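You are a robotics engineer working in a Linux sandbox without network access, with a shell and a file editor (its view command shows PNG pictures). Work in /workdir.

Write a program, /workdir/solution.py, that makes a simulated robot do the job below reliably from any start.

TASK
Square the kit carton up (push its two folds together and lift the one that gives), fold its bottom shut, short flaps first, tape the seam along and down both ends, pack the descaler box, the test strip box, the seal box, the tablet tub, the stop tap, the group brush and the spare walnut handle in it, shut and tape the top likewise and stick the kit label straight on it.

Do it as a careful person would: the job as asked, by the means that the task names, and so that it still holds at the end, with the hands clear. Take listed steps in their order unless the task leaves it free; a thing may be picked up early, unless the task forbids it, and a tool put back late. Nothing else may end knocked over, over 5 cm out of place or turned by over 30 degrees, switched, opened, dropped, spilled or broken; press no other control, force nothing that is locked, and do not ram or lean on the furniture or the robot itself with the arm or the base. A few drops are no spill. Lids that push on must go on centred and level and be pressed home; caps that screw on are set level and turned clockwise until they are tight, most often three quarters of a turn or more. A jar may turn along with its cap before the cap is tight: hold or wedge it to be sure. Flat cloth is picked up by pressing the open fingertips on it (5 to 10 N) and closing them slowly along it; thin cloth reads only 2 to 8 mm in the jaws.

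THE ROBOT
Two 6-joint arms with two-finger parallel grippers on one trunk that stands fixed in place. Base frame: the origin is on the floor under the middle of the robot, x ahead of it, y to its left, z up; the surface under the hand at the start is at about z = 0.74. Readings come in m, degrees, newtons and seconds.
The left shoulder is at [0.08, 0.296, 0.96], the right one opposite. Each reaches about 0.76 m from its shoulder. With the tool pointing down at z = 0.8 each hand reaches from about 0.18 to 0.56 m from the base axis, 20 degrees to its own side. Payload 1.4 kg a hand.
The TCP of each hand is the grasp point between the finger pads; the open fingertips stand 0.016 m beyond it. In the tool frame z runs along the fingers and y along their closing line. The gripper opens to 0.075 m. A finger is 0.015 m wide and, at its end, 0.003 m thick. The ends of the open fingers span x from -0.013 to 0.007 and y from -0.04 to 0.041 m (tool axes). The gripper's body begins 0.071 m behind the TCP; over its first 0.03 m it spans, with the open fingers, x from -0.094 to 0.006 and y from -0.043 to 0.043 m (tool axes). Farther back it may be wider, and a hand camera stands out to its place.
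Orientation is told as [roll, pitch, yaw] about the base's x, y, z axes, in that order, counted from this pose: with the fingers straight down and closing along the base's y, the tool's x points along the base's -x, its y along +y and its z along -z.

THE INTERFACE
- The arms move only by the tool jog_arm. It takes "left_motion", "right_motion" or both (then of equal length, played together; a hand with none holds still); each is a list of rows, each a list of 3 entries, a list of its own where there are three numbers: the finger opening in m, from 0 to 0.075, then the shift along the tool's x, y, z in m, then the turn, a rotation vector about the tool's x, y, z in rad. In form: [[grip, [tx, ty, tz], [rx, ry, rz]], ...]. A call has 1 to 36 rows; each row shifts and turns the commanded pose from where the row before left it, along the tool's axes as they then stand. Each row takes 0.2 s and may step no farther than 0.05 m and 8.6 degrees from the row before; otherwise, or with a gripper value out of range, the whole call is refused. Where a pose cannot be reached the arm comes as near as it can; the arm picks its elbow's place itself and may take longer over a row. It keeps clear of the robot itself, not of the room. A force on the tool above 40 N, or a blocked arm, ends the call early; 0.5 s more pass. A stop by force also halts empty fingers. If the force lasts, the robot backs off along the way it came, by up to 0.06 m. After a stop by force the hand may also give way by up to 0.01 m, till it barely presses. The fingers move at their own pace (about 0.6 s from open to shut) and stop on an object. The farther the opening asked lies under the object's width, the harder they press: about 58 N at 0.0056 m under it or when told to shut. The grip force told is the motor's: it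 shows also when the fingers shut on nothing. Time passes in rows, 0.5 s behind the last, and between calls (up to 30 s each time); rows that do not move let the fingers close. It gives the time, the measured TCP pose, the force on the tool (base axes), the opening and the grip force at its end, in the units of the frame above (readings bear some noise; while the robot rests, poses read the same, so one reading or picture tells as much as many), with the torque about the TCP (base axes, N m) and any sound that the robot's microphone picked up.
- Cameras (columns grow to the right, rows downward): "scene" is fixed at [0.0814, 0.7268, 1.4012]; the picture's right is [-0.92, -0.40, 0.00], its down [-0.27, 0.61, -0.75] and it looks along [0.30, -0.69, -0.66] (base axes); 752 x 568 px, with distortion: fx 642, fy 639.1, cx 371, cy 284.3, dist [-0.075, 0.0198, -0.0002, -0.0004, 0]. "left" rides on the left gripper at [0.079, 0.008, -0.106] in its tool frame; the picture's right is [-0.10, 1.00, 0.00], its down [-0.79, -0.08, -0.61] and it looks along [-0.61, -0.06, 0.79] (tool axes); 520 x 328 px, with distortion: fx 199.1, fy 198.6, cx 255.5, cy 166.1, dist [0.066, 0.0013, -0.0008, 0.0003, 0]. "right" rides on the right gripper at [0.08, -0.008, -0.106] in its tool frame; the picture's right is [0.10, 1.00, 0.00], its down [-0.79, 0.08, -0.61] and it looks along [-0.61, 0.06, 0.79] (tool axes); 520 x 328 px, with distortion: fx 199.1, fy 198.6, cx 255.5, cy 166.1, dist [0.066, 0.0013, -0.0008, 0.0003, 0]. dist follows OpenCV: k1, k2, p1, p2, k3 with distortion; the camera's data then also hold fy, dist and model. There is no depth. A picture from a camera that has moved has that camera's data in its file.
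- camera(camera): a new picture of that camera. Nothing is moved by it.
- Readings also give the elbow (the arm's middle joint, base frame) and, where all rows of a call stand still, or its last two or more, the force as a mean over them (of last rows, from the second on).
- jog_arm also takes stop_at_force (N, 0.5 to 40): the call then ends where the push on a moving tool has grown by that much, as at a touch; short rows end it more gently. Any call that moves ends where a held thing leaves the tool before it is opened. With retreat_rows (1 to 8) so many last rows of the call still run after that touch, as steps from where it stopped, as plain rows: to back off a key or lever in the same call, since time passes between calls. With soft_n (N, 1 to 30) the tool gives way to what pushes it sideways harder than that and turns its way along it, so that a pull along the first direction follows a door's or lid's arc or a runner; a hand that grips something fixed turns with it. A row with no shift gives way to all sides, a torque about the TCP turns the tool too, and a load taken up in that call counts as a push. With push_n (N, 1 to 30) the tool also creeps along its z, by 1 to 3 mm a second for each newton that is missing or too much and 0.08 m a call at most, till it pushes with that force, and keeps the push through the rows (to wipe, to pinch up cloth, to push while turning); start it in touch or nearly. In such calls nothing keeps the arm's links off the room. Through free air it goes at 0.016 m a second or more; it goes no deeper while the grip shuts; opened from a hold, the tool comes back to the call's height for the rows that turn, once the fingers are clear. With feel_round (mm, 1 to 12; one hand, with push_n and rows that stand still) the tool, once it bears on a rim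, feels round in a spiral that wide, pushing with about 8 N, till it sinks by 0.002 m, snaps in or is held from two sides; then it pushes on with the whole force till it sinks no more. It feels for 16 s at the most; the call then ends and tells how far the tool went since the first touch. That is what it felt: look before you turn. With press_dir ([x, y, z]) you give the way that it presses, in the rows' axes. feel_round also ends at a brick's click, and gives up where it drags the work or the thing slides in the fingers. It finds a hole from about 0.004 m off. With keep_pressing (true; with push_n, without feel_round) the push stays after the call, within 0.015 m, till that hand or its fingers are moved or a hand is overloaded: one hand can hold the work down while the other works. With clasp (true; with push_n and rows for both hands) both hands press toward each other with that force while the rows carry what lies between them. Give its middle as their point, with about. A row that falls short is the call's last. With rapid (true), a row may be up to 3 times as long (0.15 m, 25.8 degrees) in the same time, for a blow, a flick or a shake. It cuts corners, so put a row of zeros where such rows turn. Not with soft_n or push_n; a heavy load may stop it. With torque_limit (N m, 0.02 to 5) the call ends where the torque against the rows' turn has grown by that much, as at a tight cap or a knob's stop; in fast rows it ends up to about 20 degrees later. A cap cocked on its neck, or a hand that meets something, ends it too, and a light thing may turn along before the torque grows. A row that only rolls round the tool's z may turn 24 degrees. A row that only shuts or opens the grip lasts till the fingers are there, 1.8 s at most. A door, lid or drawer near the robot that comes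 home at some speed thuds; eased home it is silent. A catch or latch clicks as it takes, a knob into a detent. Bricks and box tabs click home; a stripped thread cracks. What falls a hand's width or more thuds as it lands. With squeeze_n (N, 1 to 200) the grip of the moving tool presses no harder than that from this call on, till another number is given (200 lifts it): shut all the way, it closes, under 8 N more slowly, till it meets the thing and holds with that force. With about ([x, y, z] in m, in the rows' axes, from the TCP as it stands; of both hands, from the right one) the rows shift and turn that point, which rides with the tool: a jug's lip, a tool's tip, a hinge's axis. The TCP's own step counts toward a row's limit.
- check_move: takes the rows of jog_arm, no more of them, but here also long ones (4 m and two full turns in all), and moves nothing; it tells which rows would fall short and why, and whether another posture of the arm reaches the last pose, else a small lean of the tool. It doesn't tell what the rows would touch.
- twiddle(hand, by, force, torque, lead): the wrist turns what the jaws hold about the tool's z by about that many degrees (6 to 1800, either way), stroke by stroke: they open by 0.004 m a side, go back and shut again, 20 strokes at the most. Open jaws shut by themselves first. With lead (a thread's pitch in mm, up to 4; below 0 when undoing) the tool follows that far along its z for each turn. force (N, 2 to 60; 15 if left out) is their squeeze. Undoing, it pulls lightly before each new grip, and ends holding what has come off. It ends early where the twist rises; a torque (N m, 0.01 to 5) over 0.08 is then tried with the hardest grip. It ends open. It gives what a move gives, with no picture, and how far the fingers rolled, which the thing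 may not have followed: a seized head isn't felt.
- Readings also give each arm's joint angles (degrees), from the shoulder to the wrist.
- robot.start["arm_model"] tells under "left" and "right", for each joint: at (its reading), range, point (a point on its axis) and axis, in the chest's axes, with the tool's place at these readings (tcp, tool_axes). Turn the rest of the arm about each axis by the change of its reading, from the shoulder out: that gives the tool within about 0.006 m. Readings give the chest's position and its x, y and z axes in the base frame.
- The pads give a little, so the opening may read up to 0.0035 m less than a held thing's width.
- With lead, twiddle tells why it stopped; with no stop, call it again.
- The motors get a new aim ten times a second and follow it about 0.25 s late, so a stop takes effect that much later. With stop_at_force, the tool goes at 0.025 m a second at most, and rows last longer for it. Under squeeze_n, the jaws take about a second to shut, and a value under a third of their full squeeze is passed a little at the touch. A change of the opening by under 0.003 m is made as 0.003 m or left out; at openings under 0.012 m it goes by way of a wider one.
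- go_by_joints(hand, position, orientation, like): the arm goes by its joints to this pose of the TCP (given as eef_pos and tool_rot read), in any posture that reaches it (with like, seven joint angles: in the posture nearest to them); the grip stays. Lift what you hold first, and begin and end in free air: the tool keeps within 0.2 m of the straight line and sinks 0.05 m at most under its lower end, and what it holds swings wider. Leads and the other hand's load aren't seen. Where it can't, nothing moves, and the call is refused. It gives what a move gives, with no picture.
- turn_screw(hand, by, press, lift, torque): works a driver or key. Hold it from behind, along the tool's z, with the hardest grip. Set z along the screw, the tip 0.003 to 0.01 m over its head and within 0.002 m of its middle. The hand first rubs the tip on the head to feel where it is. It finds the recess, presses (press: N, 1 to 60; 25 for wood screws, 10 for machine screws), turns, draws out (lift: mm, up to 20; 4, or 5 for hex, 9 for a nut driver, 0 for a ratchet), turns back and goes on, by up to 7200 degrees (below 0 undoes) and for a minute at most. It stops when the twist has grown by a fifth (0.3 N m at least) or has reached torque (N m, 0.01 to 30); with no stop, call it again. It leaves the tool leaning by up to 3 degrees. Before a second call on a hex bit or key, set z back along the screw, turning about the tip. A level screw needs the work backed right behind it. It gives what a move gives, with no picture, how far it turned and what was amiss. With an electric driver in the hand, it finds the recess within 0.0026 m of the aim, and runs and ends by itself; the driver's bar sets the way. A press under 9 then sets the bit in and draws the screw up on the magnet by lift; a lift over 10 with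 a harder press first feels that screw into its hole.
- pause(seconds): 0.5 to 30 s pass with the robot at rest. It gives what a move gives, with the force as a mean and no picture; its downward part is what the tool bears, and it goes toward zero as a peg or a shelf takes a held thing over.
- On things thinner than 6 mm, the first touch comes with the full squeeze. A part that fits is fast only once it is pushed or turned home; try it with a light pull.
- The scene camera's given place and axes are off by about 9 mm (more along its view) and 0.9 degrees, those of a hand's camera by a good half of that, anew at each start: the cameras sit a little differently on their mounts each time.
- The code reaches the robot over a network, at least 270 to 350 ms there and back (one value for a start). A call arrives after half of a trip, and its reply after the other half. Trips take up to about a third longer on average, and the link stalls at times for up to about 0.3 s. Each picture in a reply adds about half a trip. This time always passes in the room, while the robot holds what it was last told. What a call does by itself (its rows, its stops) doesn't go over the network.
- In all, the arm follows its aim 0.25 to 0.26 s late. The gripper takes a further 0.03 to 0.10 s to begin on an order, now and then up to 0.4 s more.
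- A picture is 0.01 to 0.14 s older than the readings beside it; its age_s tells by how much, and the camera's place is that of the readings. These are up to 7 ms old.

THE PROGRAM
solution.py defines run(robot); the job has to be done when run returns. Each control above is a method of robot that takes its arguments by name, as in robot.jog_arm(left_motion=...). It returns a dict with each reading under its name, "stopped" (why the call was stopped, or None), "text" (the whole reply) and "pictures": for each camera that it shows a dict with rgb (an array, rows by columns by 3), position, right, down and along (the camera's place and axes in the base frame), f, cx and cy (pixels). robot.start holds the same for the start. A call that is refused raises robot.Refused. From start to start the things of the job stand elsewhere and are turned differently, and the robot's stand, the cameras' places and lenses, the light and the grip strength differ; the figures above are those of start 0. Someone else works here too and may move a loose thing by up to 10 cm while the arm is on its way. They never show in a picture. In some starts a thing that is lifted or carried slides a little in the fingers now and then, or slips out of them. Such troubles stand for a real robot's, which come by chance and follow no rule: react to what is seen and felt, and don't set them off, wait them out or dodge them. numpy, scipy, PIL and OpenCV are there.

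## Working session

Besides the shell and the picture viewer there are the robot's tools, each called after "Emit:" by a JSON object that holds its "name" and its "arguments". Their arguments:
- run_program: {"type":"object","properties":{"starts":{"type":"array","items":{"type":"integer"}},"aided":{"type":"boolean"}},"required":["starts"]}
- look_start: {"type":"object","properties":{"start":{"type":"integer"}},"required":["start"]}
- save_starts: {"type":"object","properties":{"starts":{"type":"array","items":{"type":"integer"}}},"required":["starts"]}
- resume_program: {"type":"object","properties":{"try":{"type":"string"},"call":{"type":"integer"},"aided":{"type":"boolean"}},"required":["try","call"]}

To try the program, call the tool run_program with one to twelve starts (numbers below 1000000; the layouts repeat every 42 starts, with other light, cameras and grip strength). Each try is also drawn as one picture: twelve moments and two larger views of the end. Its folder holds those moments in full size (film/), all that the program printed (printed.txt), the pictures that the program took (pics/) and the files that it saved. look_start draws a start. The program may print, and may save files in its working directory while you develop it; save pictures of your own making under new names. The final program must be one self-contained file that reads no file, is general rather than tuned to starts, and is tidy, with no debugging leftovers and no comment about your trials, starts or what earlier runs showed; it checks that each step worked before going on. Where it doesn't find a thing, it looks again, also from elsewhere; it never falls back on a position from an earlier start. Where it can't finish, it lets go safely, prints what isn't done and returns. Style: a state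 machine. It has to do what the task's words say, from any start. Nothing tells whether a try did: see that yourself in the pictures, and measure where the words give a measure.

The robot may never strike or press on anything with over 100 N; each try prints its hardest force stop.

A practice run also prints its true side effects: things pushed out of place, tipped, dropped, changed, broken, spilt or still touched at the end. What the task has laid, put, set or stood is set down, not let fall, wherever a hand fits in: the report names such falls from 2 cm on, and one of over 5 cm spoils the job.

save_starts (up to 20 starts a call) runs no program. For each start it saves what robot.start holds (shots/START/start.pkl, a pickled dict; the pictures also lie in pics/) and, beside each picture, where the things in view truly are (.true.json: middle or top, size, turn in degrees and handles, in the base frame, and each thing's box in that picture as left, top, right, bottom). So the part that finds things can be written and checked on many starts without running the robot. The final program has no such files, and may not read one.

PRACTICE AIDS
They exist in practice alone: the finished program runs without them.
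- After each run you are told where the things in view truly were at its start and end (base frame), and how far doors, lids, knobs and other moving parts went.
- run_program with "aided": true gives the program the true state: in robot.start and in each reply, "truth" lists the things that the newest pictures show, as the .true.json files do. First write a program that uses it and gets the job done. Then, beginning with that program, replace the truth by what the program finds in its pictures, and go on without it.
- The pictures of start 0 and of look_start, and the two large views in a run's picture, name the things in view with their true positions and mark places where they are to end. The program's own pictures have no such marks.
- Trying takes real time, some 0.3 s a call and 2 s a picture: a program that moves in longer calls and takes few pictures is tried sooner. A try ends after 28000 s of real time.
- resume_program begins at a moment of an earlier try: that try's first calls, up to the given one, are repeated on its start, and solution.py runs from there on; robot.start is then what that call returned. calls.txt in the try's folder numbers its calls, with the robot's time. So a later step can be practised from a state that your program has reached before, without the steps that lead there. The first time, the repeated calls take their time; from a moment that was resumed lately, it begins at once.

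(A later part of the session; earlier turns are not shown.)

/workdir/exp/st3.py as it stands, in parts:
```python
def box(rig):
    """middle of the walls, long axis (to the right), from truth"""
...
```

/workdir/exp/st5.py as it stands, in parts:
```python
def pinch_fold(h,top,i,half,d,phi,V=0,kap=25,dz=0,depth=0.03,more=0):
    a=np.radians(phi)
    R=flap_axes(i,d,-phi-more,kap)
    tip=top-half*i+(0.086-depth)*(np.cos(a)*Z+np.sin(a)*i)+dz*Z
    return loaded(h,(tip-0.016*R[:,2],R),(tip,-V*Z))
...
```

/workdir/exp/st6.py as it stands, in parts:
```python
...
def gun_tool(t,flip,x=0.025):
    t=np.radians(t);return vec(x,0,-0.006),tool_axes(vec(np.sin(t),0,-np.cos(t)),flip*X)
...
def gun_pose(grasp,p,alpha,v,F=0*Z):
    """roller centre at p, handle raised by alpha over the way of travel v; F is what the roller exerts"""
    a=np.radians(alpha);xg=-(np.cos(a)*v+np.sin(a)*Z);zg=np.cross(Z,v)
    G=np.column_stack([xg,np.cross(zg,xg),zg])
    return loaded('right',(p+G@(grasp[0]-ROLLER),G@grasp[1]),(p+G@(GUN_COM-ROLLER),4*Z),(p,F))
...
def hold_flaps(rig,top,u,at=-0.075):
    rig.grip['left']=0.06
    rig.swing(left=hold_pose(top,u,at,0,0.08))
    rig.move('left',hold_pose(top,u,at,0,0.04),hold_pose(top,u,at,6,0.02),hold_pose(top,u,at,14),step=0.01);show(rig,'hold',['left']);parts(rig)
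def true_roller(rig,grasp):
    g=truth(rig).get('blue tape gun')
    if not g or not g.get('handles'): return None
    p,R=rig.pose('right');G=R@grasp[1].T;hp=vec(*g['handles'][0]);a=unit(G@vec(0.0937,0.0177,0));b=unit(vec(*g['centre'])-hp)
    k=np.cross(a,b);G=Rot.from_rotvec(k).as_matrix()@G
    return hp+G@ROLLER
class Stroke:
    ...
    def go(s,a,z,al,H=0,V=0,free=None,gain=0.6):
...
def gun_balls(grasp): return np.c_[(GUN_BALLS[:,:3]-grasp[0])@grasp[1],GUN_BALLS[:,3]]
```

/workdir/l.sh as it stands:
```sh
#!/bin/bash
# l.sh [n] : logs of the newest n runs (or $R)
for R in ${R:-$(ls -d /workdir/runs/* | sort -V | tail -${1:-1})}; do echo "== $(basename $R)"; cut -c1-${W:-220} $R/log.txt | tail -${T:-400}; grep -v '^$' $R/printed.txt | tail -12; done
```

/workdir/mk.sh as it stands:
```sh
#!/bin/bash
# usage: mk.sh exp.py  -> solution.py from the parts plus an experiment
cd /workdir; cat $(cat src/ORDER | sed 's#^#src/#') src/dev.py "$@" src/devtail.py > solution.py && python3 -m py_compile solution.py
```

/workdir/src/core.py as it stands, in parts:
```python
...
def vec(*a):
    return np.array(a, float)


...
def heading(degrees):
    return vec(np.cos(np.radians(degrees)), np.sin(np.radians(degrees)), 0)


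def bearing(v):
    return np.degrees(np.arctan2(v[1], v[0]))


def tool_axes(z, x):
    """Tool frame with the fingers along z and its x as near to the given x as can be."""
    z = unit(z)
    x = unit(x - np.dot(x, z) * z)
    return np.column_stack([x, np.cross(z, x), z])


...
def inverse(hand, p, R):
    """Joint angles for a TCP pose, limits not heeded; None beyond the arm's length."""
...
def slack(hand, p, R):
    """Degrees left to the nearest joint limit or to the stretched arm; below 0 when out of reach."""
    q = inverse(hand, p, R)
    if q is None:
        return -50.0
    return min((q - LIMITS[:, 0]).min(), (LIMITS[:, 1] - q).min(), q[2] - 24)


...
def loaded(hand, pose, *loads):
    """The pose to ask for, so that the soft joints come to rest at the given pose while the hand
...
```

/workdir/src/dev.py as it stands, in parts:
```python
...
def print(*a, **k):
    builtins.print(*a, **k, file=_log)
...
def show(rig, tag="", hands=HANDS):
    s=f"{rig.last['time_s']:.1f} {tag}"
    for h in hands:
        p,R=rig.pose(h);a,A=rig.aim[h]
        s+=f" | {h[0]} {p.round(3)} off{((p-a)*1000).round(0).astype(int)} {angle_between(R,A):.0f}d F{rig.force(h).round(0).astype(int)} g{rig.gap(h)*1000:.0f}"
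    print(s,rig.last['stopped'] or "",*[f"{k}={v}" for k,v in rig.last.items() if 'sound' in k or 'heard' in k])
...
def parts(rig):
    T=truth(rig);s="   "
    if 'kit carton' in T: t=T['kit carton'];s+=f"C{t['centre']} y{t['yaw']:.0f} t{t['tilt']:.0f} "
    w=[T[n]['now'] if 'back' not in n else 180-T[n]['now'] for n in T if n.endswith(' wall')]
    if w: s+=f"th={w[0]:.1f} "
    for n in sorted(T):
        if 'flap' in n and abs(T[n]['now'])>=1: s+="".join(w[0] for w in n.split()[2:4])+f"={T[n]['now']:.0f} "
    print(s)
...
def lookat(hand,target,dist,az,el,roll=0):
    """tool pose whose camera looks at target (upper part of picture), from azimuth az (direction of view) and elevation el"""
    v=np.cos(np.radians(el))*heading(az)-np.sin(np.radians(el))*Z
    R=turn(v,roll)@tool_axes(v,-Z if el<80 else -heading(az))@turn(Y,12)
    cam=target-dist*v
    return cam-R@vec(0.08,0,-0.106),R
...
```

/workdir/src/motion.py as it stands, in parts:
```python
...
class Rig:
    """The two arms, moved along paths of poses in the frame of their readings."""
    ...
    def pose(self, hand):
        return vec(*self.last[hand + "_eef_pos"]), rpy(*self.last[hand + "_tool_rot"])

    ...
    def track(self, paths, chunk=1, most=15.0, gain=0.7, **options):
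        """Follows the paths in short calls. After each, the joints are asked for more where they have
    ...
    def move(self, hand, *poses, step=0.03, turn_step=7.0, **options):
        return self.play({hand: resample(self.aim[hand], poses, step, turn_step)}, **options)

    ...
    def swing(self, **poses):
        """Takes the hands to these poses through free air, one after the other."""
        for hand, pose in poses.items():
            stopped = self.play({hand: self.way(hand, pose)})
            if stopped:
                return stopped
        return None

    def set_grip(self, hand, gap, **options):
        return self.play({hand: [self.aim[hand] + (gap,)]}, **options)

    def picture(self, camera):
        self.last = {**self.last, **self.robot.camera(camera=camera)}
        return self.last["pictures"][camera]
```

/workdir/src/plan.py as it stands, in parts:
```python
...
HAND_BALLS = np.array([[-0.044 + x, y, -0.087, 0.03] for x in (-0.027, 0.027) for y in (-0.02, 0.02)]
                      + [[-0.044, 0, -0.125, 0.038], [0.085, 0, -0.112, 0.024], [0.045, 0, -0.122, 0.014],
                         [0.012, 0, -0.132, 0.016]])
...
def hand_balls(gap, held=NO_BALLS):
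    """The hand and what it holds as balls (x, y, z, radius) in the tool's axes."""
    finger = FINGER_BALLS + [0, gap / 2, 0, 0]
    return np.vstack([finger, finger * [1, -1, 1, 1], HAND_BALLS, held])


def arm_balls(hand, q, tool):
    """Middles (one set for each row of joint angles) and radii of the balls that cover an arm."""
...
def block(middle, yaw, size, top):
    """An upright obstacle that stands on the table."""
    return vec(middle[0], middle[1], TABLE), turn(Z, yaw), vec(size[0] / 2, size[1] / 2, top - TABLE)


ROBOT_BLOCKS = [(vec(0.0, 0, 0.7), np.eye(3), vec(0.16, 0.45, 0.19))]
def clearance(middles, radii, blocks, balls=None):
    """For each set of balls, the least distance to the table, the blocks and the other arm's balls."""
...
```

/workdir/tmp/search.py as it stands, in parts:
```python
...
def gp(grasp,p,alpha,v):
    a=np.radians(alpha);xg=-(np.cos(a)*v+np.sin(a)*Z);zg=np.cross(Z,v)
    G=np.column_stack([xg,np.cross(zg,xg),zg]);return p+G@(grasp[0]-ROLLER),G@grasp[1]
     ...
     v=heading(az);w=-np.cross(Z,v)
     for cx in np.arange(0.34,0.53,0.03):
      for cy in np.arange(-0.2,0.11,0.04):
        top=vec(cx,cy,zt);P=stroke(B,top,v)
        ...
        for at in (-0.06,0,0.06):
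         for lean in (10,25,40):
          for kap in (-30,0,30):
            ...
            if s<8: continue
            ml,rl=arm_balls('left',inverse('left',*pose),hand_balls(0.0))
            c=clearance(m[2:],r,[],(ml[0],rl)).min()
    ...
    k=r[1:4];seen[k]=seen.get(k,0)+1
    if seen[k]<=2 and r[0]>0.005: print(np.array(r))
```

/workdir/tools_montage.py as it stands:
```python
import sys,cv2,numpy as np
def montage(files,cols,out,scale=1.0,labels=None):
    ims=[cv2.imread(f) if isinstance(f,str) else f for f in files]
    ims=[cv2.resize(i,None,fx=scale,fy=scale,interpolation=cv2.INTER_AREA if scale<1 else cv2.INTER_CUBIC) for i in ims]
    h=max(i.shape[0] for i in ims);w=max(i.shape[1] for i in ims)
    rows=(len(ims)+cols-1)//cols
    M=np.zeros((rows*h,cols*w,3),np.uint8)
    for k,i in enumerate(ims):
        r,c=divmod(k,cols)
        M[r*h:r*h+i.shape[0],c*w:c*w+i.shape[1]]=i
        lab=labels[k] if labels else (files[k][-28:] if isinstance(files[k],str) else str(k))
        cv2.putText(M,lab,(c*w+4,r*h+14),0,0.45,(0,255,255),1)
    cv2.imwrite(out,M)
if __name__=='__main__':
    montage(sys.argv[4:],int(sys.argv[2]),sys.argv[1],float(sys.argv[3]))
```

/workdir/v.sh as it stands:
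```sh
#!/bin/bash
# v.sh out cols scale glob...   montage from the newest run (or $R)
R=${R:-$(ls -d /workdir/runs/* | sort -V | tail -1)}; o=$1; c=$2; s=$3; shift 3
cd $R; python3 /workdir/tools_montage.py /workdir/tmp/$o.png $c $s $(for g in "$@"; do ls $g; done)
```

View /workdir/runs/062_start14/film.png

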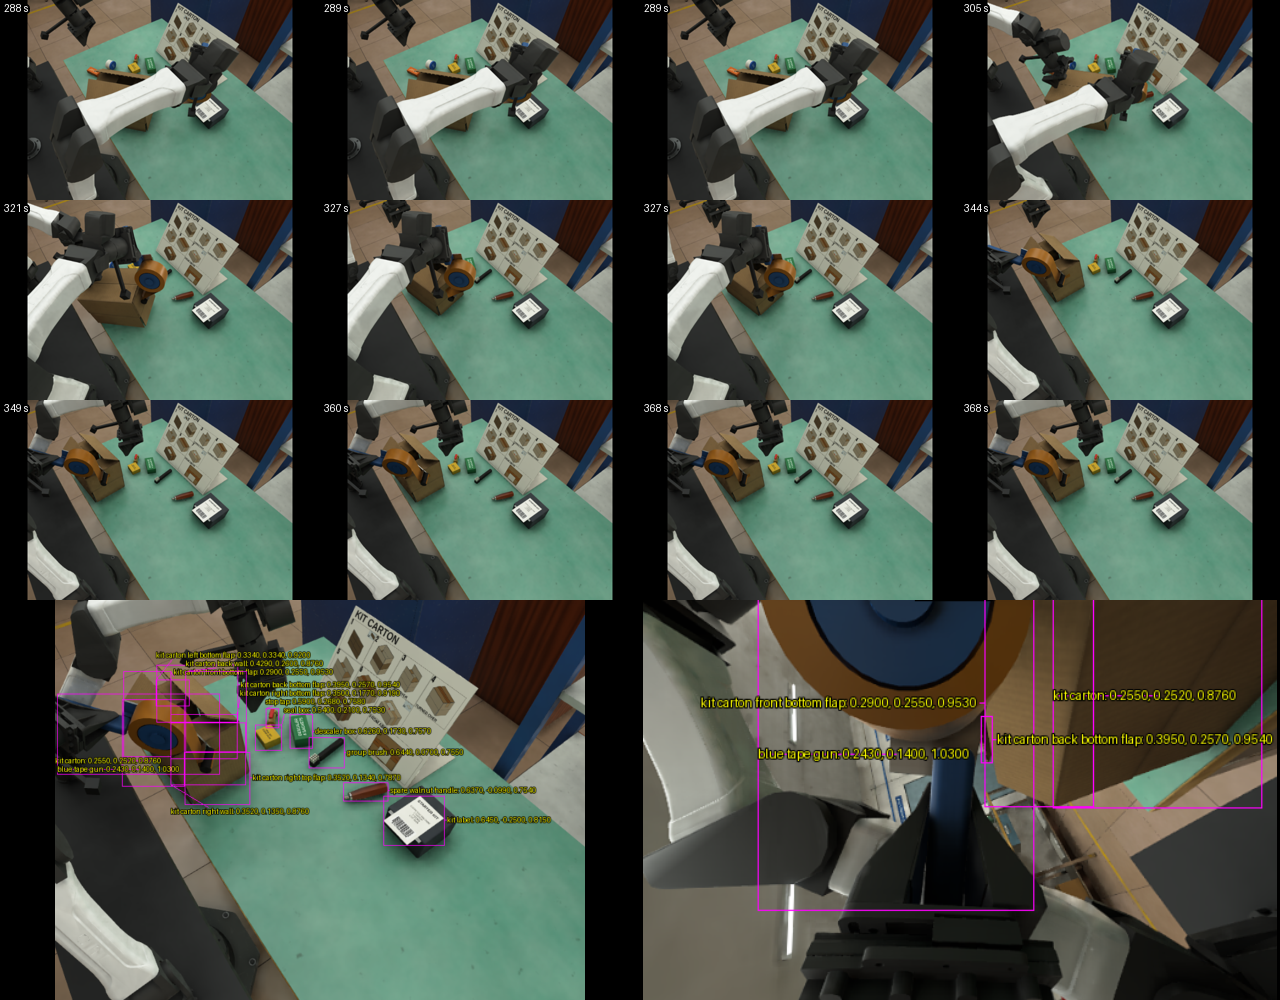

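```bash
cd /workdir; python3 - <<'E'
s=open('tmp/search.py').read()
s=s.replace("hand_balls(0.0))","HAND_BALLS)").replace("for lean in (10,25,40)","for lean in (15,30,45)").replace("seen[k]<=2 and r[0]>0.005","seen[k]<=2 and r[0]>0.012").replace("np.arange(0.34,0.53,0.03)","np.arange(0.34,0.53,0.02)").replace("np.arange(-0.2,0.11,0.04)","np.arange(-0.16,0.13,0.04)")
open('tmp/search.py','w').write(s)
E
time python3 tmp/search.py
```

```text
top 0.929
[  0.017   1.     20.    160.      0.36    0.     18.373   0.019   0.017   0.     45.      0.     -1.     25.524]
[  0.017   1.     20.    160.      0.36   -0.04   17.468   0.019   0.017   0.     45.      0.     -1.     28.593]
[  0.017   1.     20.    150.      0.38   -0.12   25.014   0.048   0.017   0.     45.      0.     -1.     11.788]
[  0.017   1.     20.    150.      0.36   -0.04   28.677   0.029   0.017   0.     45.      0.     -1.     13.717]
[  0.017   1.      0.    170.      0.42    0.     12.423   0.065   0.017   0.     45.      0.     -1.     25.387]
[  0.017   1.      0.    170.      0.4     0.     12.353   0.049   0.017   0.     45.      0.     -1.     24.529]
[  0.017   1.      0.    160.      0.44    0.     24.432   0.072   0.017   0.     45.      0.     -1.      9.538]
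[  0.017   1.      0.    160.      0.44   -0.08    9.497   0.072   0.017   0.     45.      0.     -1.     15.703]
[  0.017   1.      0.    150.      0.38   -0.12   13.812   0.048   0.017   0.     45.      0.     -1.     11.788]
[  0.017   1.      0.    150.      0.36    0.     32.417   0.029   0.017   0.     45.      0.     -1.     10.317]
top 0.845
[  0.016   1.      0.    160.      0.46    0.08   12.393   0.016   0.017   0.     45.      0.     -1.      9.782]
[  0.014   1.      0.    160.      0.46    0.04    7.239   0.016   0.017   0.     45.      0.     -1.     14.585]
real	0m16.284s
user	0m15.541s
sys	0m0.084s
```

```bash
cd /workdir; cat > tmp/search2.py <<'E'
exec(open('tmp/search.py').read().split('res=[]')[0])
GB=np.array([[x,0,0,0.018] for x in (-0.05,-0.02,0.01,0.04)]+[[0.075,0.005,0,0.034],[0.19,-0.018,0,0.034],[0.228,-0.024,0,0.034]]+[[0.135+0.03*np.cos(a),0.027+0.03*np.sin(a),0,0.034] for a in np.arange(0,6.2,1.05)])
def stroke(B,top,v):
    e=0.134
    S=[(-e-0.02,-0.05,100),(-e,0,100),(-0.09,0.012,90),(-0.03,0.012,72),(0.03,0.012,55),(0.09,0.012,42),(e,0,38),(e,-0.045,38),(e+0.01,-0.045,62)]
    return [gp(B,top+a*v+z*Z,al,v) for a,z,al in S]
for zt in (0.929,0.845):
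  for t in (0,12):
    B=gun_tool(t,1);hb=hand_balls(0.022,np.c_[(GB[:,:3]-B[0])@B[1],GB[:,3]])
    for az in (135,145,155,165):
     v=heading(az);w=-np.cross(Z,v);print('zt',zt,'t',t,'az',az,'  cols cy -0.08..0.12; cell: right slack/plate mm/left slack/arm mm')
     for cx in np.arange(0.38,0.49,0.02):
      s_=''
      for cy in np.arange(-0.08,0.13,0.04):
        top=vec(cx,cy,zt);P=stroke(B,top,v)
        sl=min(slack('right',*p) for p in P)
        if sl<5: s_+=' '*16;continue
        q=np.array([inverse('right',*p) for p in P]);m,r=arm_balls('right',q,hb)
        c0=clearance(m,r,ROBOT_BLOCKS).min()
        if c0<0.01: s_+=' '*16;continue
        best=(-1,-1,-1)
        for at in (-0.03,0.02):
         for lean in (10,20,30,40):
          for kap in (-40,-20,0,20):
            z=-Z-np.tan(np.radians(lean))*w+np.tan(np.radians(kap))*v
            R=tool_axes(z,-w);pose=(top+at*v+0.06*w-0.016*R[:,2],R)
            s=slack('left',*pose)
            if s<3: continue
            ml,rl=arm_balls('left',inverse('left',*pose),HAND_BALLS)
            c=clearance(m[2:],r,[],(ml[0],rl)).min()
            if min(c,s/500)>best[0]: best=(min(c,s/500),s,c)
        s_+=f" {sl:3.0f}/{c0*1000:3.0f}/{best[1]:3.0f}/{best[2]*1000:3.0f}" if best[0]>0 else f" {sl:3.0f}/{c0*1000:3.0f}/  -/  -"
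      if s_.strip(): print(f"{cx:.2f}",s_)
E
time python3 tmp/search2.py
```

```text
zt 0.929 t 0 az 135   cols cy -0.08..0.12; cell: right slack/plate mm/left slack/arm mm
0.38   34/ 73/ 21/ 17  38/ 73/ 10/ 16  41/ 73/  -/  -  41/ 73/  -/  -  41/ 73/  -/  -  41/ 73/  -/  -
0.40   35/ 74/ 15/ 17  38/ 74/ 14/  9  41/ 74/  -/  -  44/ 74/  -/  -  44/ 74/  -/  -  44/ 74/  -/  -
0.42   35/ 79/  7/ 17  38/ 79/  7/ 10  41/ 79/  -/  -  46/ 79/  -/  -  46/ 79/  -/  -  43/ 79/  -/  -
0.44   36/ 87/ 42/  3  38/ 87/  -/  -  42/ 87/  -/  -  46/ 87/  -/  -  48/ 87/  -/  -  43/ 79/  -/  -
0.46   36/ 96/ 40/  3  39/ 96/  -/  -  42/ 96/  -/  -  46/ 93/  -/  -  51/ 86/  -/  -  42/ 78/  -/  -
0.48   36/ 93/ 29/  3  39/ 94/  -/  -  42/ 94/  -/  -  46/ 92/  -/  -  52/ 86/  -/  -  40/ 77/  -/  -
zt 0.929 t 0 az 145   cols cy -0.08..0.12; cell: right slack/plate mm/left slack/arm mm
0.38   27/ 61/ 39/ 17  33/ 61/ 35/ 17  37/ 61/ 31/ 17  40/ 61/ 22/ 11  43/ 61/  -/  -  48/ 61/  -/  -
0.40   27/ 73/ 35/ 17  33/ 73/ 32/ 17  37/ 73/ 27/ 17  40/ 73/ 18/  5  43/ 73/  -/  -  48/ 73/  -/  -
0.42   28/ 76/ 30/ 17  33/ 76/ 28/ 17  37/ 76/ 24/ 17  40/ 76/ 13/  3  43/ 76/  -/  -  48/ 76/  -/  -
0.44   28/ 83/ 25/ 17  33/ 83/ 23/ 17  37/ 83/ 19/ 17  40/ 83/  5/  6  43/ 83/  -/  -  48/ 83/  -/  -
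0.46   28/ 89/ 19/ 17  33/ 89/ 17/ 17  37/ 89/ 14/ 17  40/ 88/ 10/  1  44/ 86/  -/  -  40/ 84/  -/  -
0.48   28/ 84/ 44/  3  33/ 85/  9/ 17  37/ 84/  7/ 17  40/ 83/  3/  3  37/ 82/  -/  -  31/ 79/  -/  -
zt 0.929 t 0 az 155   cols cy -0.08..0.12; cell: right slack/plate mm/left slack/arm mm
0.38   17/ 48/ 13/ 21  24/ 48/ 12/ 21  30/ 48/ 10/ 21  35/ 48/ 14/ 19  38/ 48/  9/ 19  41/ 48/  -/  -
0.40   16/ 67/ 19/ 19  24/ 67/ 17/ 19  30/ 67/ 14/ 19  34/ 67/ 10/ 19  38/ 67/ 31/ 17  41/ 67/  -/  -
0.42   16/ 76/ 14/ 19  24/ 76/ 13/ 19  30/ 76/ 10/ 19  34/ 76/ 35/ 17  38/ 76/ 29/ 17  36/ 76/  -/  -
0.44   17/ 82/ 32/ 17  24/ 82/ 38/ 17  29/ 82/ 37/ 17  34/ 81/ 32/ 17  33/ 79/ 26/ 17  26/ 75/  -/  -
0.46   17/ 78/ 33/ 17  24/ 78/ 37/ 17  29/ 77/ 33/ 17  27/ 75/ 29/ 17  21/ 72/ 23/ 16  10/ 67/  -/  -
0.48   18/ 71/ 34/ 17  21/ 71/ 33/ 17  18/ 70/ 29/ 17  12/ 67/ 25/ 17                                
zt 0.929 t 0 az 165   cols cy -0.08..0.12; cell: right slack/plate mm/left slack/arm mm
0.38    8/ 39/ 16/ 21  13/ 39/ 22/ 21  20/ 39/ 25/ 21  27/ 39/ 21/ 21  31/ 39/ 17/ 21  32/ 39/ 12/ 21
0.40    8/ 58/ 17/ 21  13/ 58/ 23/ 21  20/ 58/ 22/ 21  27/ 58/ 18/ 21  30/ 58/ 13/ 21  20/ 58/ 13/ 19
0.42    8/ 76/ 18/ 21  13/ 76/ 20/ 21  20/ 76/ 17/ 21  25/ 73/ 14/ 21  16/ 69/ 16/ 19                
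0.44    8/ 71/ 16/ 21  13/ 70/ 15/ 21  16/ 68/ 12/ 21   7/ 63/ 18/ 19                                
zt 0.929 t 12 az 135   cols cy -0.08..0.12; cell: right slack/plate mm/left slack/arm mm
0.38   30/ 78/ 21/ 17  31/ 78/ 10/ 16  31/ 78/  -/  -  31/ 78/  -/  -  31/ 78/  -/  -  17/ 71/  -/  -
0.40   33/ 88/ 15/ 17  33/ 88/ 14/  9  34/ 88/  -/  -  34/ 88/  -/  -  34/ 84/  -/  -  18/ 71/  -/  -
0.42   36/ 89/  7/ 17  36/ 89/  7/ 10  36/ 89/  -/  -  36/ 89/  -/  -  36/ 84/  -/  -  18/ 71/  -/  -
0.44   36/ 92/ 42/  3  39/ 92/  -/  -  39/ 92/  -/  -  38/ 91/  -/  -  38/ 83/  -/  -  18/ 71/  -/  -
0.46   36/ 95/ 40/  3  41/ 95/  -/  -  41/ 95/  -/  -  41/ 91/  -/  -  40/ 83/  -/  -  17/ 70/  -/  -
0.48   36/ 91/ 29/  3  41/ 92/  -/  -  42/ 92/  -/  -  40/ 90/  -/  -  37/ 82/  -/  -  15/ 69/  -/  -
zt 0.929 t 12 az 145   cols cy -0.08..0.12; cell: right slack/plate mm/left slack/arm mm
0.38   28/ 61/ 39/ 17  33/ 61/ 35/ 17  37/ 61/ 31/ 17  38/ 61/ 22/ 10  39/ 61/  -/  -  39/ 61/  -/  -
0.40   28/ 80/ 35/ 17  33/ 80/ 32/ 17  38/ 80/ 27/ 17  41/ 80/ 18/  5  41/ 80/  -/  -  41/ 80/  -/  -
0.42   29/ 88/ 30/ 17  33/ 88/ 28/ 17  38/ 88/ 24/ 17  42/ 88/ 13/  3  41/ 88/  -/  -  36/ 88/  -/  -
0.44   29/ 90/ 25/ 17  33/ 90/ 23/ 17  38/ 90/ 19/ 17  36/ 90/  5/  6  33/ 88/  -/  -  26/ 85/  -/  -
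0.46   27/ 85/ 19/ 17  29/ 86/ 17/ 17  29/ 86/ 14/ 17  26/ 85/ 10/  1  21/ 82/  -/  -  12/ 79/  -/  -
0.48   12/ 79/ 44/  3  15/ 80/  9/ 17  15/ 80/  7/ 17  11/ 78/  3/  3                                
zt 0.929 t 12 az 155   cols cy -0.08..0.12; cell: right slack/plate mm/left slack/arm mm
0.38   22/ 48/ 13/ 21  26/ 48/ 12/ 21  31/ 48/ 10/ 21  35/ 48/ 14/ 19  37/ 48/  9/ 19  31/ 48/  -/  -
0.40   22/ 67/ 19/ 19  26/ 67/ 17/ 19  31/ 67/ 14/ 19  32/ 67/ 10/ 19  27/ 67/ 31/ 17  19/ 67/  -/  -
0.42   21/ 83/ 14/ 19  24/ 84/ 13/ 19  24/ 84/ 10/ 19  21/ 82/ 35/ 17  14/ 79/ 29/ 17                
0.44                    8/ 77/ 38/ 17   7/ 76/ 37/ 17                                                
zt 0.929 t 12 az 165   cols cy -0.08..0.12; cell: right slack/plate mm/left slack/arm mm
0.38   13/ 39/ 16/ 21  18/ 39/ 22/ 21  18/ 39/ 25/ 21  14/ 39/ 21/ 21                                
zt 0.845 t 0 az 135   cols cy -0.08..0.12; cell: right slack/plate mm/left slack/arm mm
0.42   14/ 13/ 25/ 17  19/ 13/ 41/  3  24/ 13/  -/  -  30/ 13/  -/  -  36/ 13/  -/  -  39/ 13/  -/  -
0.44   15/ 26/ 13/ 17  19/ 26/ 41/  3  25/ 26/  -/  -  30/ 26/  -/  -  37/ 26/  -/  -  41/ 26/  -/  -
0.46   15/ 26/ 42/  3  20/ 26/ 41/  2  25/ 26/  -/  -  31/ 26/  -/  -  37/ 26/  -/  -  43/ 26/  -/  -
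0.48   16/ 26/ 39/  3  20/ 26/  -/  -  25/ 26/  -/  -  31/ 26/  -/  -  38/ 26/  -/  -  45/ 26/  -/  -
zt 0.845 t 0 az 145   cols cy -0.08..0.12; cell: right slack/plate mm/left slack/arm mm
0.44    8/ 23/ 41/ 17  12/ 23/ 38/ 17  17/ 23/ 35/ 17  22/ 23/  -/  -  27/ 23/  -/  -  33/ 23/  -/  -
0.46    8/ 26/ 35/ 17  12/ 26/ 33/ 17  17/ 26/ 30/ 17  22/ 26/  -/  -  27/ 26/  -/  -  33/ 26/  -/  -
0.48    9/ 26/ 22/ 17  13/ 26/ 27/ 17  17/ 26/ 24/ 17  22/ 26/  -/  -  28/ 26/  -/  -  34/ 26/  -/  -
zt 0.845 t 0 az 155   cols cy -0.08..0.12; cell: right slack/plate mm/left slack/arm mm
0.44                    6/ 21/ 23/ 19  10/ 21/ 20/ 19  14/ 21/ 17/ 19  19/ 21/ 42/ 15  24/ 21/  -/  -
0.46                    6/ 26/ 17/ 19  10/ 26/ 15/ 19  15/ 26/ 12/ 19  19/ 26/ 38/ 16  24/ 26/  -/  -
0.48                    7/ 26/  8/ 19  11/ 26/ 44/ 17  15/ 26/ 40/ 17  20/ 26/ 35/ 13  18/ 26/  -/  -
zt 0.845 t 0 az 165   cols cy -0.08..0.12; cell: right slack/plate mm/left slack/arm mm
0.44                                                    8/ 25/ 25/ 21  12/ 25/ 20/ 21   8/ 25/ 16/ 21
0.46                                                    8/ 26/ 19/ 21                                
zt 0.845 t 12 az 135   cols cy -0.08..0.12; cell: right slack/plate mm/left slack/arm mm
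0.44   36/ 18/ 13/ 17  39/ 18/ 41/  3  39/ 18/  -/  -  38/ 18/  -/  -  38/ 18/  -/  -  35/ 18/  -/  -
0.46   36/ 26/ 42/  3  41/ 26/ 41/  2  41/ 26/  -/  -  41/ 26/  -/  -  40/ 26/  -/  -  34/ 26/  -/  -
0.48   36/ 26/ 39/  3  41/ 26/  -/  -  44/ 26/  -/  -  43/ 26/  -/  -  42/ 26/  -/  -  33/ 26/  -/  -
zt 0.845 t 12 az 145   cols cy -0.08..0.12; cell: right slack/plate mm/left slack/arm mm
0.44   29/ 11/ 41/ 17  33/ 11/ 38/ 17  37/ 11/ 35/ 17  42/ 11/  -/  -  46/ 11/  -/  -  46/ 11/  -/  -
0.46   29/ 25/ 35/ 17  33/ 25/ 33/ 17  37/ 25/ 30/ 17  41/ 25/  -/  -  45/ 25/  -/  -  40/ 25/  -/  -
0.48   29/ 26/ 22/ 17  33/ 26/ 27/ 17  36/ 26/ 24/ 17  40/ 26/  -/  -  36/ 26/  -/  -  30/ 26/  -/  -
zt 0.845 t 12 az 155   cols cy -0.08..0.12; cell: right slack/plate mm/left slack/arm mm
0.46   15/ 24/ 18/ 19  23/ 24/ 17/ 19  27/ 24/ 15/ 19  24/ 24/ 12/ 19  17/ 24/ 38/ 16                
0.48    8/ 26/ 34/ 17  12/ 26/  8/ 19  11/ 26/ 44/ 17                                                
zt 0.845 t 12 az 165   cols cy -0.08..0.12; cell: right slack/plate mm/left slack/arm mm
real	0m3.474s
user	0m3.595s
sys	0m0.051s
```

```bash
cd /workdir; cat > exp/e37.py <<'E'
def run(robot):
    rig=Rig(robot);rig.picture('scene');c,u,w=box(rig);top=c+0.051*Z;B=gun_tool(20,1);rig.grip['right']=0
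    rig.held['right']=gun_balls(B);rig.blocks['carton']=block(c,bearing(u),(0.25,0.18),top[2]+0.05)
    rig.swing(right=gun_pose(B,vec(0.5,-0.33,0.9),90,heading(110)))
    P=lambda top,u,*a,**k:pinch_fold('left',top,-np.cross(Z,u),0.087,u,*a,**k)
    rig.grip['left']=0.03
    rig.swing(left=P(top,u,45,depth=-0.03))
    rig.track({'left':[P(top,u,47,depth=d) for d in (-0.03,-0.02,-0.01,0.01,0.025)]})
    rig.set_grip('left',0,squeeze_n=200);show(rig,'pinch');parts(rig)
    goal=vec(0.42,-0.03,top[2]);a0=bearing(u)
    rig.track({'left':[P(top+k*(goal-top),heading(a0+k*(-33-a0)),47,depth=0.025) for k in list(np.linspace(0,1,10))+[1,1]]},chunk=2);show(rig,'moved');parts(rig)
    rig.set_grip('left',0.03);rig.move('left',P(goal,heading(-33),47,depth=-0.04));rig.picture('scene');parts(rig)
E
./mk.sh exp/st1.py exp/st3.py exp/st4.py exp/st5.py exp/st6.py exp/e37.py
```

```text
(no output)
```

Emit:
{"name": "resume_program", "arguments": {"try": "runs/058_start14", "call": 149, "aided": true}}

```text
start 14: the program ran to its end; ended at 313 s after 18 calls; force stops 0; side effects: wk gun is still touched; picture: runs/063_start14/film.png
truly, at the start (base frame, m): kit carton middle [0.415, -0.025, 0.742], turned -90.0 degrees; descaler box middle [0.626, 0.173, 0.757], turned 66.0 degrees; kit carton inside top [0.37, -0.025, 0.828], turned -90.0 degrees; test strip box middle [0.344, 0.323, 0.751], turned -66.0 degrees; seal box middle [0.538, 0.19, 0.753], turned -97.0 degrees; tablet tub middle [0.43, 0.33, 0.759], turned 130.0 degrees; stop tap middle [0.59, 0.268, 0.758], turned 49.0 degrees; group brush middle [0.644, 0.07, 0.755], turned -170.0 degrees; spare walnut handle middle [0.637, -0.099, 0.754], turned 162.0 degrees; kit label middle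 [0.645, -0.25, 0.815], turned -90.0 degrees; kit carton back bottom flap middle [0.321, -0.195, 0.752], turned to 0.0 degrees (shut 90.0, open 0.0); kit carton front bottom flap middle [0.321, -0.025, 0.742], turned to 0.0 degrees (shut 90.0, open 0.0); kit carton left bottom flap middle [0.325, 0.01, 0.749], turned to 0.0 degrees (shut 90.0, open 0.0); kit carton right bottom flap middle [0.325, -0.23, 0.745], turned to -0.0 degrees (shut 90.0, open 0.0); kit carton back wall middle [0.415, -0.195, 0.752], turned to 178.0 degrees (shut 90.0, open 0.0); kit carton left wall middle [0.415, 0.01, 0.749], turned to 2.0 degrees (shut 90.0, open 0.0)
truly, at the end (base frame, m): kit carton middle [0.373, -0.113, 0.876], turned -31.0 degrees; descaler box middle [0.626, 0.173, 0.757], turned 66.0 degrees; test strip box middle [0.344, 0.323, 0.751], turned -66.0 degrees; seal box middle [0.54, 0.21, 0.753], turned -94.0 degrees; tablet tub middle [0.442, 0.302, 0.766], turned -177.0 degrees; stop tap middle [0.59, 0.268, 0.758], turned 49.0 degrees; group brush middle [0.644, 0.07, 0.755], turned -170.0 degrees; spare walnut handle middle [0.637, -0.099, 0.754], turned 162.0 degrees; kit label middle [0.645, -0.25, 0.815], turned -90.0 degrees; kit carton back bottom flap middle [0.452, 0.005, 0.957], turned to 46.3 degrees (shut 90.0, open 0.0); blue tape gun middle [0.542, -0.371, 1.059], turned 20.0 degrees; kit carton front bottom flap middle [0.39, -0.084, 0.954], turned to 51.1 degrees (shut 90.0, open 0.0); kit carton left bottom flap middle [0.352, -0.001, 0.92], turned to 94.5 degrees (shut 90.0, open 0.0); kit carton right bottom flap middle [0.489, -0.08, 0.919], turned to 96.3 degrees (shut 90.0, open 0.0); kit carton back wall middle [0.468, 0.032, 0.876],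 turned to 92.3 degrees (shut 90.0, open 0.0); kit carton left wall middle [0.316, 0.023, 0.876], turned to 87.7 degrees (shut 90.0, open 0.0)
truly, parts that move: kit carton back bottom flap turns from 90 (shut) to 0 (open) degrees: 0 at the start, 0 to 49.8 on the way, 46.3 at the end; kit carton front bottom flap turns from 90 (shut) to 0 (open) degrees: 0 at the start, 0 to 59.1 on the way, 51.1 at the end; kit carton left bottom flap turns from 90 (shut) to 0 (open) degrees: 0 at the start, 0 to 94.6 on the way, 94.5 at the end; kit carton right bottom flap turns from 90 (shut) to 0 (open) degrees: -0 at the start, -0 to 96.3 on the way, 96.3 at the end; kit carton back wall turns from 90 (shut) to 0 (open) degrees: 178 at the start, 92.3 to 178 on the way, 92.3 at the end; kit carton left wall turns from 90 (shut) to 0 (open) degrees: 2 at the start, 2 to 87.7 on the way, 87.7 at the end
```

```bash
cd /workdir; ./l.sh; tail -2 runs/063*/calls.txt
```

```text
== 063_start14
301.5 pinch | l [0.385 0.022 0.982] off[2 0 2] 1d F[0 1 1] g3 | r [ 0.523 -0.359  1.136] off[ 0  1 -7] 3d F[ 1  0 -4] g22 
   C[0.302, -0.062, 0.876] y-48 t90 th=87.7 bb=46 fb=51 lb=95 rb=96 
309.4 moved | l [ 0.432 -0.     0.98 ] off[ 2 -1 11] 2d F[-2  1  2] g3 | r [ 0.523 -0.358  1.136] off[ 0  1 -7] 3d F[ 1  0 -4] g22 
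   C[0.377, -0.105, 0.877] y-32 t90 th=87.7 bb=46 fb=51 lb=95 rb=96 
!! reach left 2 3 -50.0 [ 0.406 -0.04   1.023] None
   C[0.373, -0.113, 0.876] y-31 t90 th=87.7 bb=46 fb=51 lb=94 rb=96 
166 312.3 s jog_arm
167 312.7 s camera
```

```bash
cd /workdir; cat > exp/e38.py <<'E'
GUN_BALLS=np.array([[x,0,0,0.018] for x in (-0.05,-0.02,0.01,0.04)]+[[0.075,0.005,0,0.034],[0.19,-0.018,0,0.034],[0.228,-0.024,0,0.034]]+[[0.135+0.03*np.cos(a),0.027+0.03*np.sin(a),0,0.034] for a in np.arange(0,6.2,1.05)])
def side_pose(top,u,V,dz=0,H=0,at=0.0,lean=30):
    w=np.cross(Z,u);R=tool_axes(-Z-np.tan(np.radians(lean))*w,-w);tip=top+at*u+0.06*w+dz*Z
    return loaded('left',(tip-0.016*R[:,2],R),(tip,-V*Z+H*u))
def run(robot):
    rig=Rig(robot);rig.picture('scene');c,u,w=box(rig);top=c+0.053*Z;v=-u;B=gun_tool(20,1);rig.grip['right']=0
    rig.held['right']=gun_balls(B);rig.blocks['carton']=block(c,bearing(u),(0.25,0.18),top[2]+0.05)
    r=0.0115;e=-0.122-r
    rig.swing(right=gun_pose(B,top+(e-0.04)*v-0.03*Z,100,v));rig.picture('scene')
    S=Stroke(rig,B,top.copy(),v);d=true_roller(rig,B)-(S.o+S.at()@S.A);print('true-read',S.A@d)
    hold_flaps(rig,top,u,0.015);rig.blocks['carton']=block(c,bearing(u),(0.25,0.18),top[2])
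    S.o=top-d
    for k in range(3): S.go(e-0.025,-0.045,100)
    S.go(e-0.01,-0.045,100);S.go(e,-0.045,100,2,0,0);e=S.go(e,-0.045,100,4,0,0)[0]
    for z in (-0.035,-0.025,-0.017,-0.01,-0.004): S.go(e,z,100,4,0,0)
    for a,z,H,V in ((0.002,0.003,3.5,0),(0.004,0.009,3,0),(0.012,0.0125,2,1),(0.02,r,2,4),(0.03,r,2,7),(0.04,r,2,10)): S.go(e+a,z,100-a*200,H,V,2 if a>0.015 else 0)
    rig.picture('scene');parts(rig)
    p,R=rig.pose('left');rig.move('left',(p+0.01*Z,R),(p+0.04*Z+0.02*v,R),step=0.02);parts(rig)
    rig.grip['left']=0.03;rig.move('left',side_pose(top,u,0,0.03),side_pose(top,u,0,0.0),side_pose(top,u,14),step=0.015);show(rig,'side');rig.picture('scene');parts(rig)
    for a in np.arange(e+0.055,0.111,0.014): S.go(a,r,np.interp(a,[e+0.04,0.11],[92,38]),2,6,2)
    rig.picture('scene');parts(rig)
    e=0.122+r
    for a,z,H,V in ((0.118,r,1,5),(0.126,0.01,-1,4),(0.131,0.006,-2.5,3),(e,0,-4,2)): S.go(a,z,35,H,V,2 if a<0.13 else 0)
    for z in (-0.01,-0.02,-0.03,-0.04,-0.05): S.go(e,z,35,-4,2,0)
    rig.picture('scene')
    for al in (42,49,56,63,70):
        S.go(e+max(0,0.0314*np.cos(np.radians(112.5-al))-r),-0.05,al,-4,0,0)
        if 'snap' in str(rig.last.get('heard')): break
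    S.go(e+0.04,-0.05,al);rig.picture('scene');parts(rig)
    p,R=rig.pose('left');rig.move('left',(p+0.01*Z,R),(p+0.05*Z+0.03*w,R),step=0.02);parts(rig)
    rig.swing(right=gun_pose(B,vec(0.5,-0.36,0.9),90,heading(110)))
    rig.swing(left=lookat('left',top+0.12*v,0.25,-45,45));rig.picture('left');rig.picture('scene');parts(rig)
E
./mk.sh exp/st1.py exp/st3.py exp/st4.py exp/st5.py exp/st6.py exp/e38.py
```

```text
(no output)
```

Emit:
{"name": "resume_program", "arguments": {"try": "runs/063_start14", "call": 167, "aided": true}}

```text
start 14: the program ran to its end; ended at 416 s after 62 calls; force stops 2, the hardest at 40 N; side effects: wk gun is still touched; picture: runs/064_start14/film.png
truly, at the start (base frame, m): kit carton middle [0.415, -0.025, 0.742], turned -90.0 degrees; descaler box middle [0.626, 0.173, 0.757], turned 66.0 degrees; kit carton inside top [0.37, -0.025, 0.828], turned -90.0 degrees; test strip box middle [0.344, 0.323, 0.751], turned -66.0 degrees; seal box middle [0.538, 0.19, 0.753], turned -97.0 degrees; tablet tub middle [0.43, 0.33, 0.759], turned 130.0 degrees; stop tap middle [0.59, 0.268, 0.758], turned 49.0 degrees; group brush middle [0.644, 0.07, 0.755], turned -170.0 degrees; spare walnut handle middle [0.637, -0.099, 0.754], turned 162.0 degrees; kit label middle [0.645, -0.25, 0.815], turned -90.0 degrees; kit carton back bottom flap middle [0.321, -0.195, 0.752], turned to 0.0 degrees (shut 90.0, open 0.0); kit carton front bottom flap middle [0.321, -0.025, 0.742], turned to 0.0 degrees (shut 90.0, open 0.0); kit carton left bottom flap middle [0.325, 0.01, 0.749], turned to 0.0 degrees (shut 90.0, open 0.0); kit carton right bottom flap middle [0.325, -0.23, 0.745], turned to -0.0 degrees (shut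 90.0, open 0.0); kit carton back wall middle [0.415, -0.195, 0.752], turned to 178.0 degrees (shut 90.0, open 0.0); kit carton left wall middle [0.415, 0.01, 0.749], turned to 2.0 degrees (shut 90.0, open 0.0)
truly, at the end (base frame, m): kit carton middle [0.382, -0.104, 0.876], turned -31.0 degrees; descaler box middle [0.626, 0.173, 0.757], turned 66.0 degrees; kit carton inside top [0.427, -0.03, 0.921], turned -31.0 degrees; test strip box middle [0.344, 0.323, 0.751], turned -66.0 degrees; seal box middle [0.54, 0.21, 0.753], turned -94.0 degrees; tablet tub middle [0.442, 0.302, 0.766], turned -177.0 degrees; stop tap middle [0.59, 0.268, 0.758], turned 49.0 degrees; group brush middle [0.644, 0.07, 0.755], turned -170.0 degrees; spare walnut handle middle [0.637, -0.099, 0.754], turned 162.0 degrees; kit label middle [0.645, -0.25, 0.815], turned -90.0 degrees; blue tape gun middle [0.517, -0.405, 1.05], turned -164.0 degrees; kit carton left bottom flap middle [0.362, 0.008, 0.92], turned to 94.5 degrees (shut 90.0, open 0.0); kit carton left wall middle [0.326, 0.032, 0.876], turned to 87.9 degrees (shut 90.0, open 0.0); kit carton front bottom flap middle [0.4, -0.075, 0.953], turned to 53.2 degrees (shut 90.0, open 0.0); kit carton back bottom flap middle [0.459, 0.011, 0.953], turned to 53.5 degrees (shut 90.0, open 0.0); kit carton back wall middle [0.477, 0.041, 0.876], turned to 92.1 degrees (shut 90.0, open 0.0)
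truly, parts that move: kit carton back bottom flap turns from 90 (shut) to 0 (open) degrees: 0 at the start, 0 to 90.4 on the way, 53.5 at the end; kit carton front bottom flap turns from 90 (shut) to 0 (open) degrees: 0 at the start, 0 to 90.1 on the way, 53.2 at the end; kit carton left bottom flap turns from 90 (shut) to 0 (open) degrees: 0 at the start, 0 to 94.6 on the way, 94.5 at the end; kit carton right bottom flap turns from 90 (shut) to 0 (open) degrees: -0 at the start, -0 to 96.5 on the way, 96.4 at the end; kit carton back wall turns from 90 (shut) to 0 (open) degrees: 178 at the start, 92.1 to 178 on the way, 92.1 at the end; kit carton left wall turns from 90 (shut) to 0 (open) degrees: 2 at the start, 2 to 87.9 on the way, 87.9 at the end; kit carton right wall turns from 90 (shut) to 0 (open) degrees: 87.7 at the start, 87.7 to 87.7 on the way, 87.7 at the end; kit carton left top flap turns from 90 (shut) to 0 (open) degrees: 0.8 at the start, 0.8 to 0.8 on the way, 0.8 at the end
```

```bash
cd /workdir; ./l.sh; ./v.sh a 3 0.6 'pics/[12][0-9][0-9]_scene.png'
```

```text
== 064_start14
!! ['right hand out of reach, approached as far as the arm can: row 7 (row 7: the arm is stretched; short by 0.023 m and 4.0 degrees)']
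true-read [ 0.0347  0.0111 -0.0568]
!! reach left 4 16 -3.3 [ 0.426 -0.043  0.984] [43.5546 55.6312 20.7366 84.0737 94.2636 11.8194]
323.8 hold | l [ 0.426 -0.045  0.949] off[ 23 -22  59] 12d F[ 2 -3 16] g59 
   C[0.373, -0.112, 0.876] y-31 t90 th=87.7 bb=90 fb=90 lb=94 rb=96 
!! reach right 0 3 -50.0 [ 0.637 -0.174  1.139] None
  want -158,-45 a100 H0 V0 at [-127    6 -123] a108 off [-19  -3  40]   0.373 -0.112 0.876
!! reach right 0 5 -50.0 [ 0.652 -0.16   1.148] None
  want -158,-45 a100 H0 V0 at [-151  -26  -92] a107 off [-24  12  40]   0.373 -0.112 0.876
!! reach right 0 3 -50.0 [ 0.662 -0.171  1.178] None
  want -158,-45 a100 H0 V0 at [-159  -10  -90] a107 off [-24  19  40]   0.373 -0.112 0.876
!! reach right 0 3 -50.0 [ 0.655 -0.18   1.178] None
  want -144,-45 a100 H0 V0 at [-140    5  -87] a108 off [-26  16  40]   0.373 -0.112 0.876
!! reach right 0 3 -50.0 [ 0.643 -0.177  1.179] None
  want -134,-45 a100 H2 V0 at [-134    6  -84] a108 off [-13  12  40]   0.373 -0.112 0.876
!! reach right 0 3 -50.0 [ 0.637 -0.169  1.179] None
  want -134,-45 a100 H4 V0 at [-120    6  -83] a109 off [-6  9 40]   0.373 -0.112 0.876
!! reach right 0 2 -50.0 [ 0.625 -0.156  1.185] None
  want -120,-35 a100 H4 V0 at [-107    3  -63] a107 off [-3  7 40]  rip 0.373 -0.112 0.876
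!! reach right 0 2 -50.0 [ 0.616 -0.148  1.195] None
  want -120,-25 a100 H4 V0 at [-105    0  -59] a108 off [-2  7 40]   0.373 -0.112 0.876
!! reach right 0 2 -50.0 [ 0.615 -0.146  1.204] None
  want -120,-17 a100 H4 V0 at [-104   -4  -50] a108 off [-1 10 40]   0.373 -0.112 0.876
!! reach right 0 3 -50.0 [ 0.612 -0.147  1.209] None
  want -120,-10 a100 H4 V0 at [-103   -6  -50] a108 off [ 0 14 40]   0.373 -0.112 0.876
!! reach right 0 3 -50.0 [ 0.61  -0.149  1.216] None
  want -120,-4 a100 H4 V0 at [-102   -4  -44] a108 off [ 0 16 40]  rip 0.373 -0.112 0.876
!! reach right 0 3 -50.0 [ 0.607 -0.151  1.222] None
  want -118,3 a100 H4 V0 at [-100   -2  -33] a108 off [ 0 17 40]   0.373 -0.112 0.876
!! reach right 0 3 -50.0 [ 0.603 -0.151  1.229] None
  want -116,9 a99 H3 V0 at [-96   1 -39] a109 off [ 0 17 40]   0.373 -0.112 0.876
!! reach right 0 3 -50.0 [ 0.596 -0.148  1.235] None
  want -108,12 a98 H2 V1 at [-102   11  -63] a108 off [ 0 10 40] stopped in row 3 (right hand): the force on the tool passed its limit at 40 N (the readings are from after the stop); the commanded pose is now the measure
!! reach right 1 12 -50.0 [ 0.614 -0.152  1.134] None
  want -100,12 a96 H2 V4 at [-90 -10  34] a98 off [-6 16 20]   0.374 -0.113 0.876
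!! reach right 0 2 -50.0 [ 0.576 -0.13   1.231] None
  want -90,12 a94 H2 V7 at [-83  10  19] a96 off [-11  10  10]   0.374 -0.113 0.876
!! reach right 0 2 -50.0 [ 0.566 -0.124  1.219] None
  want -80,12 a92 H2 V10 at [-76  13  15] a94 off [-13   3   5]   0.374 -0.113 0.876
   C[0.374, -0.113, 0.876] y-31 t90 th=87.7 bb=84 fb=85 lb=94 rb=96 
   C[0.375, -0.113, 0.876] y-31 t90 th=87.7 bb=54 fb=53 lb=94 rb=96 
!! reach left 2 22 -50.0 [ 0.42  -0.024  0.993] None
360.3 side | l [0.484 0.02  0.95 ] off[ 27 -24  71] 14d F[ 7 -2  3] g29 | r [ 0.555 -0.121  1.207] off[-7 -3 -8] 3d F[ 1  0 -2] g22 
   C[0.375, -0.114, 0.876] y-31 t90 th=87.7 bb=54 fb=53 lb=94 rb=96 
  want -65,12 a88 H2 V6 at [-28  24   4] a96 off [-36 -12   2]   0.375 -0.115 0.876
  want -51,12 a84 H2 V6 at [-26  19   1] a93 off [-40 -23   1]   0.375 -0.113 0.876
  want -37,12 a80 H2 V6 at [-24  10   2] a88 off [-40 -29   1]   0.376 -0.113 0.876
  want -23,12 a76 H2 V6 at [-15   6  -8] a83 off [-40 -32   0]   0.378 -0.11 0.876
  want -9,12 a72 H2 V6 at [-7  4 -7] a78 off [-40 -34   0]   0.378 -0.11 0.876
  want 5,12 a68 H2 V6 at [-2  1 -7] a72 off [-36 -35   0]   0.378 -0.11 0.876
  want 19,12 a64 H2 V6 at [ 8  0 -7] a67 off [-30 -35   0]   0.378 -0.11 0.876
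  want 33,12 a60 H2 V6 at [ 25  -1 -11] a63 off [-25 -35   0]   0.377 -0.11 0.876
  want 47,12 a56 H2 V6 at [ 42   0 -13] a58 off [-22 -35   0]   0.377 -0.11 0.876
  want 61,12 a52 H2 V6 at [ 55   1 -14] a54 off [-19 -35   0]   0.377 -0.11 0.876
  want 75,12 a48 H2 V6 at [ 69   2 -15] a49 off [-15 -36   0]   0.377 -0.11 0.876
  want 89,12 a44 H2 V6 at [ 88   0 -13] a45 off [-14 -36   0]   0.377 -0.11 0.876
  want 103,12 a40 H2 V6 at [104 -10 -11] a41 off [-15 -30   0]   0.378 -0.11 0.876
   C[0.377, -0.11, 0.876] y-31 t90 th=87.7 bb=66 fb=63 lb=94 rb=96 
  want 118,12 a35 H1 V5 at [133 -31 -10] a38 off [-24 -11   0]   0.376 -0.112 0.876
  want 126,10 a35 H-1 V4 at [112  -6  -1] a35 off [-16  -8   0]   0.374 -0.117 0.876
  want 131,6 a35 H-2 V3 at [108   9   7] a32 off [ -8 -13  -1]   0.374 -0.117 0.876
  want 134,0 a35 H-4 V2 at [101  14  11] a30 off [ -4 -22  -7]   0.374 -0.117 0.876
  want 134,-10 a35 H-4 V2 at [106   5  -1] a30 off [ -2 -25 -12]   0.374 -0.117 0.876
  want 134,-20 a35 H-4 V2 at [99  6 -5] a28 off [ -1 -28 -21]   0.374 -0.115 0.876
  want 134,-30 a35 H-4 V2 at [93  7 -9] a26 off [  0 -32 -34]   0.375 -0.115 0.876
  want 134,-40 a35 H-4 V2 at [ 87   3 -13] a24 off [  0 -34 -40]   0.375 -0.115 0.876
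  want 134,-50 a35 H-4 V2 at [ 82   7 -39] a23 off [  0 -39 -40]   0.376 -0.112 0.876
  want 134,-50 a42 H-4 V0 at [ 76   2 -39] a31 off [  0 -40 -40]   0.376 -0.112 0.876
  want 136,-50 a49 H-4 V0 at [ 73  -4 -37] a38 off [  0 -37 -40]   0.376 -0.112 0.876
  want 139,-50 a56 H-4 V0 at [ 72 -10 -37] a44 off [  0 -31 -40]   0.377 -0.111 0.876
  want 142,-50 a63 H-4 V0 at [ 71 -15 -36] a51 off [  0 -22 -40]   0.377 -0.111 0.876
  want 145,-50 a70 H-4 V0 at [ 72 -19 -34] a58 off [  0 -11 -40]   0.377 -0.111 0.876
  want 174,-50 a70 H0 V0 at [140 -24 -38] a64 off [ 20   4 -40]   0.376 -0.111 0.876
   C[0.376, -0.111, 0.876] y-30 t90 th=87.8 bb=85 fb=90 lb=94 rb=96 
!! reach left 5 8 -50.0 [0.489 0.03  0.97 ] None
   C[0.376, -0.111, 0.876] y-30 t90 th=87.8 bb=85 fb=90 lb=94 rb=96 
   C[0.382, -0.104, 0.876] y-31 t90 th=87.9 bb=54 fb=53 lb=94 
```

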